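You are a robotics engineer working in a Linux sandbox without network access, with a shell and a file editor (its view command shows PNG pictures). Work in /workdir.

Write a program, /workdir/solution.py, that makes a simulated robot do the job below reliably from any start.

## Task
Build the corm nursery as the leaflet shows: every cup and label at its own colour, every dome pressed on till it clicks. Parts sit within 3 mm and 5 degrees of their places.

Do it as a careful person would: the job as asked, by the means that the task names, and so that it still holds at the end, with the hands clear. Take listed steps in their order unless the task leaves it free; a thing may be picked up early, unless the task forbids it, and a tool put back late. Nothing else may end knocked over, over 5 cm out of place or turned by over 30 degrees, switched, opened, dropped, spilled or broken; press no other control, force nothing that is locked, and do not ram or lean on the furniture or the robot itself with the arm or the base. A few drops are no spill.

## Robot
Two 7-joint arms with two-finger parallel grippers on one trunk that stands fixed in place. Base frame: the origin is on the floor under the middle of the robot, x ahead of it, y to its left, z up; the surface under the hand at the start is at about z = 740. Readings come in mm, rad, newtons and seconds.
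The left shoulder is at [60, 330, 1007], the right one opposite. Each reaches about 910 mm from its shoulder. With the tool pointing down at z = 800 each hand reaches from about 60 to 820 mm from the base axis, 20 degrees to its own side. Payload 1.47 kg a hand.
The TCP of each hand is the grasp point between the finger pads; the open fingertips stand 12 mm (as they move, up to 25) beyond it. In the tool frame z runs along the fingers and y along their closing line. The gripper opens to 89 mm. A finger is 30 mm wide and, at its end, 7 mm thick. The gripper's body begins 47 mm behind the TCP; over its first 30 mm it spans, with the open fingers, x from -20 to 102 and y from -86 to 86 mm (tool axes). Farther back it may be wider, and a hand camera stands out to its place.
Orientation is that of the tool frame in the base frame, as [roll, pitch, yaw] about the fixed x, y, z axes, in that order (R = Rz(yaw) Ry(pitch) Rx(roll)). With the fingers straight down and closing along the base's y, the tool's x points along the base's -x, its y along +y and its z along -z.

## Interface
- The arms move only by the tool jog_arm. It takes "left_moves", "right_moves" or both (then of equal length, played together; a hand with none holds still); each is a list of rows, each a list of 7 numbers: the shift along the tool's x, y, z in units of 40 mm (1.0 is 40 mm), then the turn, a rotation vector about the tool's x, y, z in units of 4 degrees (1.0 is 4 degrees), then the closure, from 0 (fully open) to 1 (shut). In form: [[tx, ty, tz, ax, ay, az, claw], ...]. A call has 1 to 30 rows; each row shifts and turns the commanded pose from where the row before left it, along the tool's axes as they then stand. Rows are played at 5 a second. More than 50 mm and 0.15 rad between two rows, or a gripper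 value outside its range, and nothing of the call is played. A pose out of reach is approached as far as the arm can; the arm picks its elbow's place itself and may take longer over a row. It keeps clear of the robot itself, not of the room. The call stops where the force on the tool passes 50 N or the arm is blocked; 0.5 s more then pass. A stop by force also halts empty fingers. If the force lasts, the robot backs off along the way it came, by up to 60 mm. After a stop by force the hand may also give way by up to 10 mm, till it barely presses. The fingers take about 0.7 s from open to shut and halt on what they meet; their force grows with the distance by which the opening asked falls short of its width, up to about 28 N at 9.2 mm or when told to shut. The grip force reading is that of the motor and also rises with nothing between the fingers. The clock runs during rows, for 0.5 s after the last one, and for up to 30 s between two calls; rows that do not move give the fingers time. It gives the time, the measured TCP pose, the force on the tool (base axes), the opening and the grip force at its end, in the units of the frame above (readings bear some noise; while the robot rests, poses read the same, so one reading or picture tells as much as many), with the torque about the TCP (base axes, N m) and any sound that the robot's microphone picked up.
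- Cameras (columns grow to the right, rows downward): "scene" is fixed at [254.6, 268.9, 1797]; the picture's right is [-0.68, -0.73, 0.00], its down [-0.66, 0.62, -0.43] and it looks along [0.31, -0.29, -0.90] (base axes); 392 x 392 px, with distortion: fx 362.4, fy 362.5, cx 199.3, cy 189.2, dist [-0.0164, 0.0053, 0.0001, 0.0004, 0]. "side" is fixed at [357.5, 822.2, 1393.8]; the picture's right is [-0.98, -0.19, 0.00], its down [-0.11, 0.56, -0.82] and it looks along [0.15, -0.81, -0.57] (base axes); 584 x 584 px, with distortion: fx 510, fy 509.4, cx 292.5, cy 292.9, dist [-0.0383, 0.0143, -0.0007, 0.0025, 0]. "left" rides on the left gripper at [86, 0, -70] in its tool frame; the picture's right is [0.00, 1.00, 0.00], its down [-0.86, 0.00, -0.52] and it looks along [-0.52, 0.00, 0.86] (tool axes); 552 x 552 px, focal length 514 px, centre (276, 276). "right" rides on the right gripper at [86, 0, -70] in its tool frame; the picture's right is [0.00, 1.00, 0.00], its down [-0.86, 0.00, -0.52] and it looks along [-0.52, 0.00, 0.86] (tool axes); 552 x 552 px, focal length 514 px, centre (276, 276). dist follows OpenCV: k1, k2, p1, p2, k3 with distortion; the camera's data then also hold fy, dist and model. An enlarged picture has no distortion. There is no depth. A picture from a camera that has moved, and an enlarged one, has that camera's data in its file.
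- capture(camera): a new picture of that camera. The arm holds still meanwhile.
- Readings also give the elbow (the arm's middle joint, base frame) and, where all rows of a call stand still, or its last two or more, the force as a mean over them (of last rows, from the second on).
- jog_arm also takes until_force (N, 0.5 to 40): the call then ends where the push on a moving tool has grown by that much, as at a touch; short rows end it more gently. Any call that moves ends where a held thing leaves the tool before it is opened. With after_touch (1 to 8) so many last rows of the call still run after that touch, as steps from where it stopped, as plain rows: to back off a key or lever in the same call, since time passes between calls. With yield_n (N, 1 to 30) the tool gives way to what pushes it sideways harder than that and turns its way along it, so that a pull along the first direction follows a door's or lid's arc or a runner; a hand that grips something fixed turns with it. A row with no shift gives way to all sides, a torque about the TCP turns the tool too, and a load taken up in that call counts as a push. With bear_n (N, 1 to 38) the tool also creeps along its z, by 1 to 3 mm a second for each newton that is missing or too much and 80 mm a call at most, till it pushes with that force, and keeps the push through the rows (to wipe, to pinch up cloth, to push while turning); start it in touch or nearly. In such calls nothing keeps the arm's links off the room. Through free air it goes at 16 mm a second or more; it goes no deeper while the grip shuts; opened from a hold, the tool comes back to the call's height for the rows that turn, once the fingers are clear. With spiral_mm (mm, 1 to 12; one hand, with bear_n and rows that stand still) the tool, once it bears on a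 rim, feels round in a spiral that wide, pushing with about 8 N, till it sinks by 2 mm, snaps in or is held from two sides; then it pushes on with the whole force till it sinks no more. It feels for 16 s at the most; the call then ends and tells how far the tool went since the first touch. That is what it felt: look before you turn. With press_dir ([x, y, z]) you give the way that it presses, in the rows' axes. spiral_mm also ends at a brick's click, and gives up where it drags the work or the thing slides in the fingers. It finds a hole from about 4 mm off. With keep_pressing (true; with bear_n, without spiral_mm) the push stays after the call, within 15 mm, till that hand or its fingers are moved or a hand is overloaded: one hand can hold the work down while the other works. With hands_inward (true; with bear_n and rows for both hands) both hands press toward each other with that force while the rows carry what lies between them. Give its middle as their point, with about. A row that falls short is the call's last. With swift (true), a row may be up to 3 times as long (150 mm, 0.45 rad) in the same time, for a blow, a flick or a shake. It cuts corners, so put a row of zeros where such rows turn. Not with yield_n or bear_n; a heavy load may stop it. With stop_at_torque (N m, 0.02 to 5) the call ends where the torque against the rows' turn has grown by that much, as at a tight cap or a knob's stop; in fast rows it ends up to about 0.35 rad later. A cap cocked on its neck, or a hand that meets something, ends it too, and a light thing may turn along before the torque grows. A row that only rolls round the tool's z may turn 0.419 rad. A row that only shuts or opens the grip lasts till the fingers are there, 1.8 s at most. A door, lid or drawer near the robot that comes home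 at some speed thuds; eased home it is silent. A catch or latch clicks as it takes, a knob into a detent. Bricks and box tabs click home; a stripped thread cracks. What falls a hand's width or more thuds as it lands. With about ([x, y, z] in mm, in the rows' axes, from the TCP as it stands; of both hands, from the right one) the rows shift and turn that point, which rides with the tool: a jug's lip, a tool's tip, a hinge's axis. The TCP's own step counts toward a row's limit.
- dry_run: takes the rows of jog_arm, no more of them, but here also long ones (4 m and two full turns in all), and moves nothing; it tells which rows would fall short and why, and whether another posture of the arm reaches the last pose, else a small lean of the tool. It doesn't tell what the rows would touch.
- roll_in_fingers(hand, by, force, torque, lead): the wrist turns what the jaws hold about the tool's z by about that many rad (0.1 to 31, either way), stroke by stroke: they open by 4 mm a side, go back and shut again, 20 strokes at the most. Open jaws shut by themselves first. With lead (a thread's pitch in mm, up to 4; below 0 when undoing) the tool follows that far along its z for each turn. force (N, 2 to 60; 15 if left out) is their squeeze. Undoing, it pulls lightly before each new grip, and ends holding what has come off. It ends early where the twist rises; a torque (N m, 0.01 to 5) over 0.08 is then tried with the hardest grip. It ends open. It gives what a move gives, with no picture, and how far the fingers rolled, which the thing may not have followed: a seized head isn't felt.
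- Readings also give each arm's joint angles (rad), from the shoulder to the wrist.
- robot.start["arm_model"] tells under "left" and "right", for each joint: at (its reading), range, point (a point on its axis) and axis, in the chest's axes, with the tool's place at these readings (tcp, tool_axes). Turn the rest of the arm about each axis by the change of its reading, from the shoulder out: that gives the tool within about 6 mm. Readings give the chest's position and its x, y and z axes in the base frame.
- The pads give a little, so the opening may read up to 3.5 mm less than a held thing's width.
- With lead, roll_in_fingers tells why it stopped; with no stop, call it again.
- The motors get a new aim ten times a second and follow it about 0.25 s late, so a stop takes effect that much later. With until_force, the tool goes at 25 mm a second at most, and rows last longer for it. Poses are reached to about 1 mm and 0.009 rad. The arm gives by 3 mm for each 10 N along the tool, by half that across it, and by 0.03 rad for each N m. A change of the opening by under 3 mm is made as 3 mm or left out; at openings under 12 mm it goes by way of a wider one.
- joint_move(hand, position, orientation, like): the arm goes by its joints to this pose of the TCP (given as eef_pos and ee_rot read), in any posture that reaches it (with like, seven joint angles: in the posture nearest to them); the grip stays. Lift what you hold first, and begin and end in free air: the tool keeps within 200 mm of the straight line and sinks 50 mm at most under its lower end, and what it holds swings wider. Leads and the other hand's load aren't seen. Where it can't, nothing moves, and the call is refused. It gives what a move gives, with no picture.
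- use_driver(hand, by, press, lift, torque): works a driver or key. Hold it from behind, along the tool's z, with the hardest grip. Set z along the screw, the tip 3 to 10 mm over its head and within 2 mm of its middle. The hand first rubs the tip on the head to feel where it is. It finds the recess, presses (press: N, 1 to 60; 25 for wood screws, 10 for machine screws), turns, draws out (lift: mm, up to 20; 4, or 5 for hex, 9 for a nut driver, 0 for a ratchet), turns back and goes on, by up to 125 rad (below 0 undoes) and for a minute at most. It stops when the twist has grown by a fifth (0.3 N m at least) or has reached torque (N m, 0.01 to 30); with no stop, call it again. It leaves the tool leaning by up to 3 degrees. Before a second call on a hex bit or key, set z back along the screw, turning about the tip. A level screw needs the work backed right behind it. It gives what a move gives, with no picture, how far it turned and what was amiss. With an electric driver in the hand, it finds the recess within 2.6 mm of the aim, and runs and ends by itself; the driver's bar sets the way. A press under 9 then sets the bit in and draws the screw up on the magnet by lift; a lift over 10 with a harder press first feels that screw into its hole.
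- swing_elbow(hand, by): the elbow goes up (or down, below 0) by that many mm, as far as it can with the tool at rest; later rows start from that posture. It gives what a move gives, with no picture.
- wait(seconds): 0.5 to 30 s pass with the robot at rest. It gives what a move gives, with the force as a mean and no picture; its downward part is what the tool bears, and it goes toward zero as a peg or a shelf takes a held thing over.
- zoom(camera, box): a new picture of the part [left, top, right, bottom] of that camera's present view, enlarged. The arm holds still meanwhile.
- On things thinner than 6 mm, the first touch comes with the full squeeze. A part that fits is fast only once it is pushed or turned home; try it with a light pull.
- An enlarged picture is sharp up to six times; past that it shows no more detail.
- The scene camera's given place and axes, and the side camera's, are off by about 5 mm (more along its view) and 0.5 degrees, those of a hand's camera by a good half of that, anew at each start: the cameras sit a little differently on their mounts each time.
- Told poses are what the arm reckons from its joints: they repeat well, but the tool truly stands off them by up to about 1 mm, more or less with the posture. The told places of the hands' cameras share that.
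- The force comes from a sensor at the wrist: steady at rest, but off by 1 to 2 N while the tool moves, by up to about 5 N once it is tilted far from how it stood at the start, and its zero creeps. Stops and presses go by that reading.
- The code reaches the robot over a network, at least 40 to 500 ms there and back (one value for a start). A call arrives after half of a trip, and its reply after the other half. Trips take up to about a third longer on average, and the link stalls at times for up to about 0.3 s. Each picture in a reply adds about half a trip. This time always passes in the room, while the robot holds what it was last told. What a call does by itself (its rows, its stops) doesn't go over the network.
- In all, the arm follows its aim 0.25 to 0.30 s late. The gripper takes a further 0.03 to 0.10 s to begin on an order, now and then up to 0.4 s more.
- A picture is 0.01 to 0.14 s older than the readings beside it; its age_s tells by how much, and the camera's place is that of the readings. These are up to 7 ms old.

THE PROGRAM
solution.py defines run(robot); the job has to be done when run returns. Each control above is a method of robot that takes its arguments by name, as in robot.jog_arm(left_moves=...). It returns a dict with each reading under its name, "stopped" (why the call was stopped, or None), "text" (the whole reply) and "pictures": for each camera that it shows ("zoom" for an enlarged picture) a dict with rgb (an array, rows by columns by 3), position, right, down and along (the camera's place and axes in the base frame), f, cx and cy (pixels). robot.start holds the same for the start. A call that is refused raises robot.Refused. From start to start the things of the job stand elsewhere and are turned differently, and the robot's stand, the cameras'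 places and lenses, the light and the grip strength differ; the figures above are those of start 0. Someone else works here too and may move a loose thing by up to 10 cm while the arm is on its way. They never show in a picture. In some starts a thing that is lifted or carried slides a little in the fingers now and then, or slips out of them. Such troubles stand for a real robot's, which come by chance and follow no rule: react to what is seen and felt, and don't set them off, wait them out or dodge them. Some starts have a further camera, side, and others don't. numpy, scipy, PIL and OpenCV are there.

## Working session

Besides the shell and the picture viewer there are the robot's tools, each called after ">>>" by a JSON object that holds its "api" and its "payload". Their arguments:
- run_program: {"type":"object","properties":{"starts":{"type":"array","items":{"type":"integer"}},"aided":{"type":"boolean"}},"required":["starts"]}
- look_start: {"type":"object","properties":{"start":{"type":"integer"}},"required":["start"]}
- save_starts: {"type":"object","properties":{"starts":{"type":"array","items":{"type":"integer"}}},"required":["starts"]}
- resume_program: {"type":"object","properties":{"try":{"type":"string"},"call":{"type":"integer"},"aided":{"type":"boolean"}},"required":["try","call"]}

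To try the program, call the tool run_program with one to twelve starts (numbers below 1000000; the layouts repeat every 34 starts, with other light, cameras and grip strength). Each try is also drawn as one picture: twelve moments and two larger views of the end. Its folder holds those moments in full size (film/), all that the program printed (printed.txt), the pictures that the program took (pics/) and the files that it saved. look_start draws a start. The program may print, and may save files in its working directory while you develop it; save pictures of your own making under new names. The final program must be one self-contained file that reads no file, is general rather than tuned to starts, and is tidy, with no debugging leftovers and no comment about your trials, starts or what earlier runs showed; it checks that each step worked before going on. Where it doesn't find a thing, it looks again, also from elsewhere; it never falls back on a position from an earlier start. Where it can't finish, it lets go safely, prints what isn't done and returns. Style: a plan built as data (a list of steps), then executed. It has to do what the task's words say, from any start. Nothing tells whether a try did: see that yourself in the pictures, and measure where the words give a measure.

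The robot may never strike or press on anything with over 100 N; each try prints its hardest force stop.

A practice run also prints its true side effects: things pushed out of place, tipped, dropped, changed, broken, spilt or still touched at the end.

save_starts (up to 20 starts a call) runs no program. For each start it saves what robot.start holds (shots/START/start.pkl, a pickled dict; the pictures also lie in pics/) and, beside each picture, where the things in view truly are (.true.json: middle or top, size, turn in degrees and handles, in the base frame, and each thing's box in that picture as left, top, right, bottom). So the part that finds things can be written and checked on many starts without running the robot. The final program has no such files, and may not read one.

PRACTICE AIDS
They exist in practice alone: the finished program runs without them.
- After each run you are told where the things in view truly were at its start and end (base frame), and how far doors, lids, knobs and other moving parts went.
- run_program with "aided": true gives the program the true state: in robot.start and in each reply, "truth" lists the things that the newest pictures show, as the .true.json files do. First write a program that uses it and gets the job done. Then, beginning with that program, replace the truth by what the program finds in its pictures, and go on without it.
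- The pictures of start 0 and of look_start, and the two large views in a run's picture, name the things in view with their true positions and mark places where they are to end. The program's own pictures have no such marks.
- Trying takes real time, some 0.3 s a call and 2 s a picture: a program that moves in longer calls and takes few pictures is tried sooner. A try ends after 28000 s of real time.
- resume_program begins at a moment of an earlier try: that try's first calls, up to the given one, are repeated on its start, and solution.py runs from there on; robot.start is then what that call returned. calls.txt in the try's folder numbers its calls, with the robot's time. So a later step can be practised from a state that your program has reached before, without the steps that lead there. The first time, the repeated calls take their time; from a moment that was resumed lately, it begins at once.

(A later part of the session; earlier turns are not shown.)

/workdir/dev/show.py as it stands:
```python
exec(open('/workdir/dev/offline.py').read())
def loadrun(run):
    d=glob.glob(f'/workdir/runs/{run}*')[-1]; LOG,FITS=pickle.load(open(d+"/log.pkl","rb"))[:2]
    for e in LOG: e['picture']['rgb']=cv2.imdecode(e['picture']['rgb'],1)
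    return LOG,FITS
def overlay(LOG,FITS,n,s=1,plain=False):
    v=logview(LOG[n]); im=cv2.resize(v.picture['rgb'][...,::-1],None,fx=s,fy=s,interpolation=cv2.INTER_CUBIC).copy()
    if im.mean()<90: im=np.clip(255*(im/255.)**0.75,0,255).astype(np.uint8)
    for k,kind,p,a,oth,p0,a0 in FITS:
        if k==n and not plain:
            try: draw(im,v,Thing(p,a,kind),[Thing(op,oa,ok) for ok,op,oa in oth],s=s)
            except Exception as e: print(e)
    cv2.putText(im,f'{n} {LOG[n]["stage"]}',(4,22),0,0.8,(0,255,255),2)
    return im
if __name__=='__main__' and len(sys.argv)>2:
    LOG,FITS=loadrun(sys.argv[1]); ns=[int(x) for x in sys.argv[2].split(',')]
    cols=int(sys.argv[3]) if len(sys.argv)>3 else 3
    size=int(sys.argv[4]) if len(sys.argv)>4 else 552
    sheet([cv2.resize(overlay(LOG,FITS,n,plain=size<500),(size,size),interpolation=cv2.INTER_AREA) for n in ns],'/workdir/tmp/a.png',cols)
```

```bash
cd /workdir; python3 dev/show.py 032_start81 68,71,73,74 4 400; cp tmp/a.png tmp/b.png; python3 dev/show.py 032_start76 81,87,89,92 4 400; cp tmp/a.png tmp/c.png; python3 dev/show.py 032_start82 58,66,67,70 4 400; python3 -c "
import cv2,numpy as np
cv2.imwrite('tmp/a.png',np.vstack([cv2.imread(f'tmp/{n}.png') for n in 'bca']))"
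```

```text
(no output)
```

View /workdir/tmp/a.png

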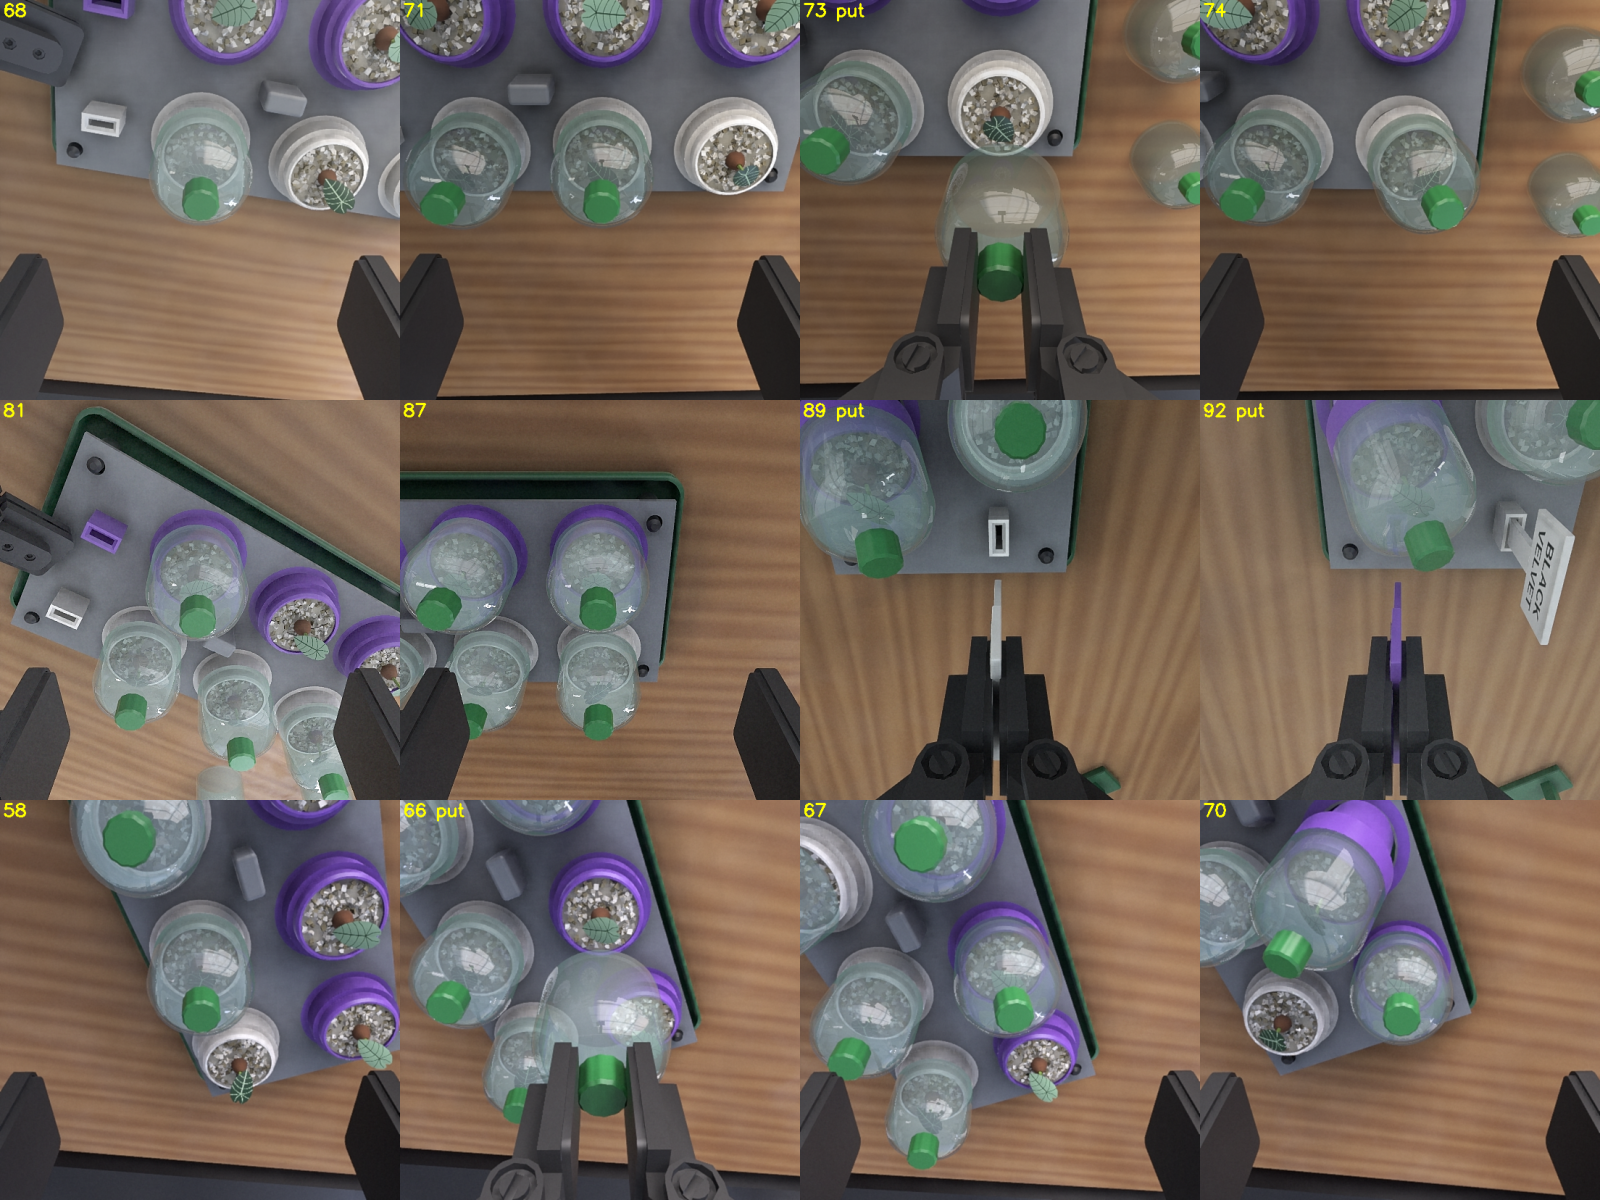

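```bash
cd /workdir; ls runs/032_start82 | head; grep -n "keep_pr\|bear_n.: 21\|bear_n=21" runs/032_start82/calls.txt | cut -c1-200 | head -12; sed -n '268,275p' runs/032_start82/calls.txt | cut -c1-200; for f in runs/0[12]*/dbg.txt runs/03*/dbg.txt; do grep -H -B1 "pop" $f | sed 's/runs.//; s/.dbg.txt//; s/(.*off/ /; s/\[[-0-9. ]*\]$//' | cut -c1-140; done | grep -v "^--" | tail -60
```

```text
calls.txt
dbg.txt
film
film.png
log.pkl
pics
printed.txt
solution.py
states.pkl
268 530.2 s jog_arm
269 531.7 s jog_arm
270 534.1 s jog_arm
271 534.2 s capture
272 542.5 s jog_arm
273 545.2 s jog_arm
274 547.8 s jog_arm
275 550.5 s jog_arm
021_start55-    t817 3r    [0.3 0.  0. ] F [0.2, 0.4, 0.3] op 15.6 
021_start55:    t820 11r unti4.0   [0.6 0.3 8.5] F [-0.1, 0.4, 1.3] op 15.6 ['heard: pop', 'touch']
025_start64-    t608 10r bear21   [0.8 1.7 4.8] F [-5.7, -3.4, 20.5] op 15.6 ['heard: snap']
025_start64:    t610 3r    [-6.   4.3 11. ] F [1.4, 1.8, 10.4] op 36.5 ['heard: pop, thud, thud', 'stops so far: 1, the hardest at 101 N', '
025_start70-    t1078 3r    [ 0.4  1.  12.8] F [0.1, -0.8, 0.5] op 33.5 
025_start70:    t1080 4r    [-0.8 -0.4 -0.7] F [-0.6, -1.0, 0.4] op 33.5 ['heard: pop']
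025_start70-put 
025_start70:    t1246 11r    [ 0.2 -0.1  0.1] F [-0.1, -0.4, 0.4] op 16.0 ['heard: pop, pop']
025_start71-    t676 3r    [-0.1 -0.9 -0.8] F [-0.4, -0.5, 0.1] op 16.0 
025_start71:    t678 11r unti4.0   [0.7 0.3 8.5] F [-0.7, -0.6, 1.1] op 16.0 ['heard: pop, thud, thud', 'touch']
032_start82-    t614 10r bear21   [1.  1.  5.8] F [-6.2, -6.7, 20.7] op 16.0 ['heard: snap']
032_start82:    t615 3r    [ 1.5  1.8 12.7] F [-0.6, 0.2, 0.6] op 33.6 ['heard: pop']
032_start82-    t716 3r    [ 1.4  1.4 12.7] F [-0.6, -0.3, 0.4] op 33.6 
032_start82:    t717 4r    [-0.2  0.   0.1] F [-0.7, -0.4, 0.4] op 33.6 ['heard: pop']
032_start82-    t747 10r bear10   [ 0.4  0.9 -0.1] F [-3.5, -2.0, 9.4] op 16.0 
032_start82:    t750 10r bear21   [1.4 1.3 4.6] F [-6.6, -6.0, 22.0] op 16.0 ['heard: snap, pop']
```

```bash
cd /workdir; awk '$2>600 && $2<620' runs/032_start82/calls.txt | tr '\n' ';'; awk '$2>740 && $2<756' runs/032_start82/calls.txt | tr '\n' ';'; cat > dev/probe2.py <<'E'
import numpy as np
class Bang(Exception): pass
class P:
    def __init__(s, robot): s.robot = robot; s.claw = 1.0; s.r = robot.start; s.events = 0
    def say(s, tag):
        r = s.r; h = [l for l in r['text'].splitlines() if l.startswith('heard')]
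        print(tag, r['t'], 'R', r['right_eef_pos'], r['right_force'], r['right_opening'], 'L', r['left_eef_pos'], r['left_force'], h or '', (r.get('stopped') or '')[:30])
    def go(s, tag, rows, say=False, **o):
        r = s.r = s.robot.jog_arm(right_moves=[[x/40, y/40, z/40, 0, 0, 0, s.claw] for x, y, z in rows], **o)
        h = [l for l in r['text'].splitlines() if l.startswith('heard')]
        if h or say: s.say(tag)
        if any('pop' in x or 'thud' in x for x in h): raise Bang
        return r
    def z(s, tag, zs, say=False, **o): return s.go(tag, [(0, 0, z) for z in zs], say, **o)
    def truth(s, what='cup'):
        r = s.robot.capture(camera='scene')
        return [(t['name'][:6], t['centre'], t['tilt'], t['yaw']) for t in r['truth'] if what in t['name']]
def run(robot):
    p = P(robot)
    try: test(p)
    except Bang: pass
    print('end', p.r['t'])
E
cat dev/probe2.py > solution.py; cat >> solution.py <<'E'
def test(p):
    p.say('start')
    p.z('touch', [2]*11, True, until_force=4)
    p.z('b10', [0]*10, True, bear_n=10)
    p.z('b21', [0]*10, True, bear_n=21)
    p.z('rest', [0]*3, True)
    p.claw = 0.62
    p.z('open', [0]*3, True)
    p.z('rest', [0]*5, True)
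E
```

```text
299 600.6 s jog_arm;300 600.7 s capture;301 602.5 s jog_arm;302 604.5 s jog_arm;303 605.8 s jog_arm;304 608.2 s jog_arm;305 610.9 s jog_arm;306 613.5 s jog_arm;307 615.4 s jog_arm;308 616.9 s jog_arm;309 618.8 s jog_arm;310 618.9 s capture;371 740.6 s jog_arm;372 741.9 s jog_arm;373 744.4 s jog_arm;374 747.0 s jog_arm;375 749.7 s jog_arm;376 751.7 s jog_arm;377 753.1 s jog_arm;378 755.0 s jog_arm;379 755.1 s capture;
```

>>> {"api": "resume_program", "payload": {"try": "032_start82", "call": 303, "aided": true}}

```text
start 82: the program ran to its end; ended at 618 s after 6 calls; force stops 0; side effects: cn deck is still touched; picture: runs/033_start82/film.png
truly, at the start (base frame, mm): nursery base middle [469.0, 44.0, 750.0], turned -152.0 degrees; deck leg middle [777.0, -216.0, 760.0], turned 17.0 degrees; deck leg middle [516.0, -215.0, 760.0], turned 67.0 degrees; deck leg middle [425.0, -344.0, 760.0], turned 20.0 degrees; deck leg middle [790.0, -152.0, 760.0], turned -134.0 degrees; cup deck middle [721.0, 62.0, 754.0], turned -87.0 degrees; white corm cup middle [489.0, 226.0, 776.0], turned 17.0 degrees; white corm cup middle [607.0, 340.0, 776.0], turned 108.0 degrees; white corm cup middle [685.0, 263.0, 776.0], turned 169.0 degrees; white name label middle [491.0, 462.0, 787.0], turned -96.0 degrees; purple corm cup middle [392.0, 328.0, 776.0], turned 170.0 degrees; purple corm cup middle [581.0, 238.0, 776.0], turned -156.0 degrees; purple corm cup middle [727.0, 371.0, 776.0], turned 83.0 degrees; purple name label middle [551.0, 456.0, 787.0], turned -96.0 degrees; clear dome middle [499.0, -153.0, 767.0], turned 76.0 degrees; clear dome middle [600.0, -145.0, 767.0], turned -59.0 degrees
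truly, at the end (base frame, mm): nursery base middle [469.0, 44.0, 750.0], turned -152.0 degrees; deck leg middle [388.0, -61.0, 766.0], turned 14.0 degrees; deck leg middle [551.0, 148.0, 766.0], turned 127.0 degrees; deck leg middle [601.0, 53.0, 766.0], turned 55.0 degrees; deck leg middle [337.0, 35.0, 766.0], turned -125.0 degrees; cup deck middle [469.0, 43.0, 791.0], turned -152.0 degrees; white corm cup middle [373.0, 34.0, 789.0], turned 14.0 degrees; white corm cup middle [497.0, 99.0, 789.0], turned 155.0 degrees; white corm cup middle [435.0, 66.0, 789.0], turned 166.0 degrees; white name label middle [491.0, 462.0, 787.0], turned -96.0 degrees; purple corm cup middle [406.0, -31.0, 789.0], turned 68.0 degrees; purple corm cup middle [469.0, 2.0, 789.0], turned 102.0 degrees; purple corm cup middle [531.0, 35.0, 789.0], turned 69.0 degrees; purple name label middle [551.0, 456.0, 787.0], turned -96.0 degrees; clear dome middle [499.0, -153.0, 767.0], turned 76.0 degrees; clear dome middle [600.0, -145.0, 767.0], turned -59.0 degrees
start 605.8 R [436.4, 65.6, 877.5] [-0.4, 0.2, 0.7] 16.0 L [591.3, 114.4, 797.5] [-0.8, -1.4, 4.1]  
touch 608.3 R [435.5, 66.1, 864.1] [-0.4, 0.1, 1.6] 16.0 L [591.3, 114.4, 797.5] [-0.9, -1.1, 3.9]  stopped in row 10 (right hand)
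b10 611.0 R [435.8, 66.5, 863.8] [-1.9, -1.8, 9.1] 16.0 L [591.3, 114.4, 797.5] [-0.5, -1.5, 3.7]  
b21 613.6 R [436.4, 67.0, 863.1] [-6.1, -6.6, 20.6] 16.0 L [591.5, 114.6, 797.5] [-0.4, -0.6, 4.7] ['heard: snap'] 
rest 614.8 R [436.5, 67.1, 863.1] [-6.1, -6.5, 20.7] 16.0 L [591.5, 114.6, 797.5] [-0.2, -0.6, 4.8]  
open 616.7 R [436.8, 67.6, 863.1] [-0.7, 0.0, 0.7] 33.6 L [591.5, 114.6, 797.5] [-0.6, -0.9, 3.8]  
rest 618.3 R [436.8, 67.6, 863.1] [-0.7, 0.1, 0.7] 33.6 L [591.5, 114.5, 797.5] [-0.7, -1.0, 3.7]  
end 618.3
```

```bash
cd /workdir && cat dev/build.sh && wc -l src/* && cat src/a_head.py src/b_arm.py
```

```text
#!/bin/sh
cd /workdir; cat src/[a-z]_*.py "$@" > solution.py; python3 -c "import ast;ast.parse(open('solution.py').read())"
   83 src/a_head.py
  208 src/b_arm.py
  195 src/c_shapes.py
  181 src/d_vision.py
  330 src/e_find.py
  155 src/f_room.py
  673 src/g_job.py
 1825 total
"""Builds the corm nursery: legs, deck, white cups, purple cups, domes, labels.

Lengths are in mm and angles in degrees. Places are in the robot's base frame.
"""
from collections import Counter
from dataclasses import dataclass, field, replace
from itertools import islice, product

import cv2
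import numpy as np
from scipy.optimize import least_squares
from scipy.spatial.transform import Rotation

TABLE = 740.0
UP = np.array([0.0, 0.0, 1.0])


class Trouble(Exception):
    """A step didn't work; the text tells why."""


def vec(*values):
    return np.array(values, float)


def unit(v):
    return v / np.linalg.norm(v, axis=-1, keepdims=True)


def cross(a, b):
    return vec(a[1] * b[2] - a[2] * b[1], a[2] * b[0] - a[0] * b[2], a[0] * b[1] - a[1] * b[0])


def turn(axis, degrees):
    return Rotation.from_rotvec(np.radians(degrees) * np.asarray(axis, float)).as_matrix()


def heading(v):
    return np.degrees(np.arctan2(v[1], v[0]))


def wrap(degrees, period=360.0):
    return (degrees + period / 2) % period - period / 2


def tool_axes(yaw, tilt):
    """Fingers down, the camera toward yaw, the tips swung toward the camera's side by tilt."""
    return turn(UP, yaw) @ turn((0, 1, 0), -tilt) @ np.diag([1.0, -1.0, -1.0])



@dataclass(eq=False)
class Pose:
    place: np.ndarray
    axes: np.ndarray = field(default_factory=lambda: np.eye(3))

    @property
    def yaw(self):
        return heading(self.axes[:, 0])

    @property
    def lean(self):
        return np.degrees(np.arccos(np.clip(self.axes[2, 2], -1, 1)))

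    def point(self, local):
        return self.place + np.asarray(local, float) @ self.axes.T

    def local(self, points):
        return (points - self.place) @ self.axes

    def moved(self, shift):
        return replace(self, place=self.place + shift)

    def carry(self, other):
        """Other, given in this pose's frame, in the outer frame."""
        return replace(other, place=self.point(other.place), axes=self.axes @ other.axes)

    def relate(self, other):
        """Other, given in the outer frame, in this pose's frame."""
        return replace(other, place=self.local(other.place), axes=self.axes.T @ other.axes)

    def inverse(self):
        return Pose(-self.place @ self.axes, self.axes.T)


# ---------------------------------------------------------------- the arms

FULL_OPENING = 89.0
CAMERA = Pose(vec(86, 0, -70), unit(np.array([[0, 1, 0], [-0.86, 0, -0.52], [-0.52, 0, 0.86]])).T)
ROW_SHIFT, ROW_TURN, MAX_ROWS, REST_ROWS = 32.0, 7.5, 28, 2
GIVE = 0.62  # mm that the aim runs ahead of the tool for each newton of push


def tip_depth(opening):
    """How far the fingertips stand beyond the TCP."""
    swing = 35.5 - (FULL_OPENING - opening) / 2
    return np.sqrt(55.0 ** 2 - swing ** 2) - 30.0


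def aimed_at(point, distance, yaw, tilt):
    """The tool's pose from which its camera has the point in the middle of the picture."""
    axes = tool_axes(yaw, tilt)
    return Pose(point - axes @ CAMERA.point((0, 0, distance)), axes)


class Arm:
    """One arm.

    aim is its commanded pose, tool the measured one and held its load in the tool's frame.
    mate is the other arm; post is the room that the hand takes while it steadies the deck.
    """

    def __init__(self, robot, side):
        self.robot, self.side, self.sign = robot, side, 1 if side == "left" else -1
        model = robot.start["arm_model"][side]
        joints = np.array(model["point"], float)
        hand = np.array(model["tcp"], float) - joints[5]
        along = np.array(model["tool_axes"][2], float)
        self.shoulder = joints[0] + np.array(robot.start["chest position"], float)
        self.upper, self.fore = np.linalg.norm(joints[3] - joints[1]), np.linalg.norm(joints[5] - joints[3])
        self.crook = np.arccos(abs(unit(joints[5] - joints[3]) @ unit(vec(*model["axis"][4]))))
        self.wrist_back = abs(hand @ along)
        self.wrist_aside = np.linalg.norm(hand - (hand @ along) * along)
        self.rest = Pose(vec(520, self.sign * 620, 1110), tool_axes(self.sign * 20, 0))
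        self.sounds = ""
        self.read(robot.start)
        self.aim, self.claw, self.mount_error = self.tool, 0.0, np.zeros(6)
        self.stuck, self.shortfalls, self.snags = False, 0, []
        self.held, self.hold, self.origin = None, None, None
        self.mate, self.post = None, None

    def read(self, reply):
        self.reply = reply
        self.tool = Pose(np.array(reply[self.side + "_eef_pos"], float),
                         Rotation.from_euler("xyz", reply[self.side + "_ee_rot"]).as_matrix())
        self.opening, self.force = reply[self.side + "_opening"], reply[self.side + "_force"]
        self.sounds += "".join(row for row in reply.get("text", "").splitlines() if row.startswith("heard"))

    @property
    def load(self):
        """The held thing, where it is now."""
        return self.tool.carry(self.held)

    @property
    def held_tilt(self):
        """The tool's tilt at which its load is upright."""
        along = self.held.axes[:, 2]
        return wrap(np.degrees(np.arctan2(along[0], -along[2])) - 45) + 45

    @property
    def heard_snap(self):
        return "snap" in self.sounds or "click" in self.sounds

    @property
    def wound_up(self):
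        """Whether the shoulder's or the wrist's joints have turned against each other, or the wrist may flip."""
        joints = self.reply[self.side + "_joint angles"]
        turned = max(abs(joints[n]) for n in (0, 2, 4))
        return self.stuck or (turned > 2.6 if self.held else turned > 2.1 or joints[5] < 0.1)

    def grips(self, width):
        return abs(self.opening - width) < min(3.5, width / 2)

    def bearing(self, place):
        return heading(place - self.shoulder)

    def twist(self, pose):
        """The camera's side, counted from the way the arm points; the wrist can't pass 180."""
        return wrap(pose.yaw - self.bearing(pose.place))

    def posture(self, pose):
        """With the elbow up: the wrist's place from the shoulder, and its roll, bend and twist in rad."""
        along = pose.axes[:, 2]
        flange = pose.place - self.wrist_back * along - self.shoulder
        forearm = outward = unit(flange * (1, 1, 0))
        for _ in range(3):
            level = vec(-outward[1], outward[0], 0)
            hinge = unit(cross(forearm, along) + 1e-6 * level)
            hinge *= np.sign(hinge @ level)
            aside = cross(along, hinge)
            wrist = flange - self.wrist_aside * aside
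            span, outward = np.linalg.norm(wrist), unit(wrist * (1, 1, 0))
            corner = np.arccos(np.clip((span ** 2 + self.fore ** 2 - self.upper ** 2) / (2 * span * self.fore), -1, 1))
            slope = np.arcsin(wrist[2] / span) - corner - self.crook
            forearm = np.cos(slope) * outward + np.sin(slope) * UP
        roll, twist = np.arccos(np.clip([hinge @ level, aside @ pose.axes[:, 0]], -1, 1))
        return wrist, roll, np.arctan2(forearm @ aside, forearm @ along), twist

    def strain(self, pose, spare=12.0):
        """How awkward the pose is for the arm; infinite where it is out of reach or the wrist may flip."""
        wrist, roll, bend, twist = self.posture(pose)
        span = np.linalg.norm(wrist)
        if not (215 if bend > 0.2 else 290) < span < self.upper + self.fore - spare or np.hypot(*wrist[:2]) < 120:
            return np.inf
        if roll > (1.4 if bend > 0.2 else 0.4) or twist > 2.7 or abs(self.twist(pose)) > 155:
            return np.inf
        return (twist / 2.0) ** 4 + (roll / 1.15) ** 4 + (0.3 / max(bend, 0.17)) ** 2 + (240 / span) ** 8

    def reaches(self, pose, spare=12.0):
        return self.strain(pose, spare) < np.inf

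    def within_reach(self, pose):
        """The pose, drawn toward the shoulder as far as need be."""
        inward = unit((self.shoulder - pose.place) * (1, 1, 0))
        for _ in range(60):
            if np.linalg.norm(self.posture(pose)[0]) <= self.upper + self.fore - 8.0:
                break
            pose = pose.moved(4.0 * inward)
        return pose

    def path(self, start, goal, step=ROW_SHIFT):
        """Poses a row apart up to goal; the wrist turns the way in which it is free."""
        spin = self.twist(goal) - self.twist(start) + wrap(self.bearing(goal.place) - self.bearing(start.place))
        swing = Rotation.from_matrix(start.axes.T @ turn(UP, -spin) @ goal.axes).as_rotvec()
        angle = abs(spin) + np.degrees(np.linalg.norm(swing))
        count = int(np.ceil(max(np.linalg.norm(goal.place - start.place) / step, angle / ROW_TURN, 1)))
        poses = [Pose(start.place + share * (goal.place - start.place),
                      turn(UP, share * spin) @ start.axes @ Rotation.from_rotvec(share * swing).as_matrix())
                 for share in np.arange(1, count + 1) / count]
        return [self.within_reach(pose) for pose in poses]

    def jog(self, poses, **options):
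        """Plays the poses as rows of one call; tells whether the call was stopped."""
        rows = []
        for before, pose in zip([self.aim, *poses], poses):
            step = before.relate(pose)
            swing = np.degrees(Rotation.from_matrix(step.axes).as_rotvec())
            rows.append([*(step.place / 40.0).tolist(), *(swing / 4.0).tolist(), self.claw])
        self.read(self.robot.jog_arm(**{self.side + "_moves": rows}, **options))
        stopped = bool(self.reply["stopped"])
        self.aim = replace(poses[-1], place=self.tool.place) if stopped else poses[-1]
        return stopped

    def play(self, poses):
        """Plays the poses, in as many calls as it takes, and comes to rest at the last."""
        poses = poses + poses[-1:] * REST_ROWS
        for part in np.array_split(np.arange(len(poses)), np.ceil(len(poses) / MAX_ROWS)):
            if self.jog([poses[i] for i in part]):
                self.aim = self.tool
                raise Trouble(f"the {self.side} arm was stopped: {self.reply['stopped']}")

    def move(self, *goals):
        """Goes through free air by way of the goals, with a halt at each so that no corner is cut."""
        poses = [self.aim]
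        for goal in goals:
            if np.linalg.norm(goal.place - poses[-1].place) > 0.01 or goal is goals[-1]:
                poses += poses[-1:] * REST_ROWS * (len(poses) > 1) + self.path(poses[-1], goal)
        self.play(poses[1:])
        if np.linalg.norm(self.tool.place - self.aim.place) > 2.0:
            self.aim = replace(self.aim, place=self.tool.place)
            self.play(self.path(self.aim, poses[-1]))
        shift = self.tool.place - self.aim.place
        swing = Rotation.from_matrix(self.aim.axes.T @ self.tool.axes).as_rotvec()
        if np.linalg.norm(shift) > 6.0 or np.degrees(np.linalg.norm(swing)) > 3.0:
            self.aim, self.stuck, self.shortfalls = self.tool, True, self.shortfalls + 1
            raise Trouble(f"the {self.side} arm fell short")
        self.aim = Pose(self.aim.place + 0.4 * shift, self.aim.axes @ Rotation.from_rotvec(0.4 * swing).as_matrix())

    def take_posture(self, pose):
        """Goes by the joints to a pose in free air, with the elbow up; tells whether the robot found a way."""
        bearing, twist = self.sign * np.radians([self.bearing(pose.place), self.twist(pose)])
        try:
            self.read(self.robot.joint_move(
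                hand=self.side, position=pose.place.tolist(), like=[-float(bearing), 0.3, 0, 1.5, 0, 1.2, float(twist)],
                orientation=Rotation.from_matrix(pose.axes).as_euler("xyz").tolist()))
        except self.robot.Refused:
            return False
        self.aim, self.stuck = self.tool, False
        if self.reply["stopped"]:
            raise Trouble(f"the {self.side} arm was stopped: {self.reply['stopped']}")
        return True

    def lower(self, distance, step, force):
        """Goes straight down, step by step; tells whether it met something on the way."""
        poses = self.path(self.aim, self.aim.moved(-UP * distance), step)
        return any(self.jog(poses[i:i + MAX_ROWS], until_force=force) for i in range(0, len(poses), MAX_ROWS))

    def press(self, force, rows, shift=np.zeros(3), **options):
        """Bears down with the force for so many rows, over which the hand goes sideways by the shift."""
        poses = [self.aim.moved(shift * (n + 1) / rows) for n in range(rows)]
        if not self.jog(poses, bear_n=force, press_dir=(-UP @ self.aim.axes).tolist(), **options):
            height = self.tool.place[2] - GIVE * max(self.force[2], 0)
            self.aim = replace(self.aim, place=vec(*self.aim.place[:2], height))

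    def set_opening(self, opening):
        self.claw = float(np.clip(1 - opening / FULL_OPENING, 0, 1))
        self.jog([self.aim] * 3)

    def look(self):
        picture = self.robot.capture(camera=self.side)["pictures"][self.side]
        return View(picture, Fingers(self.tool.place, self.tool.axes, opening=self.opening), self.mount_error)
```

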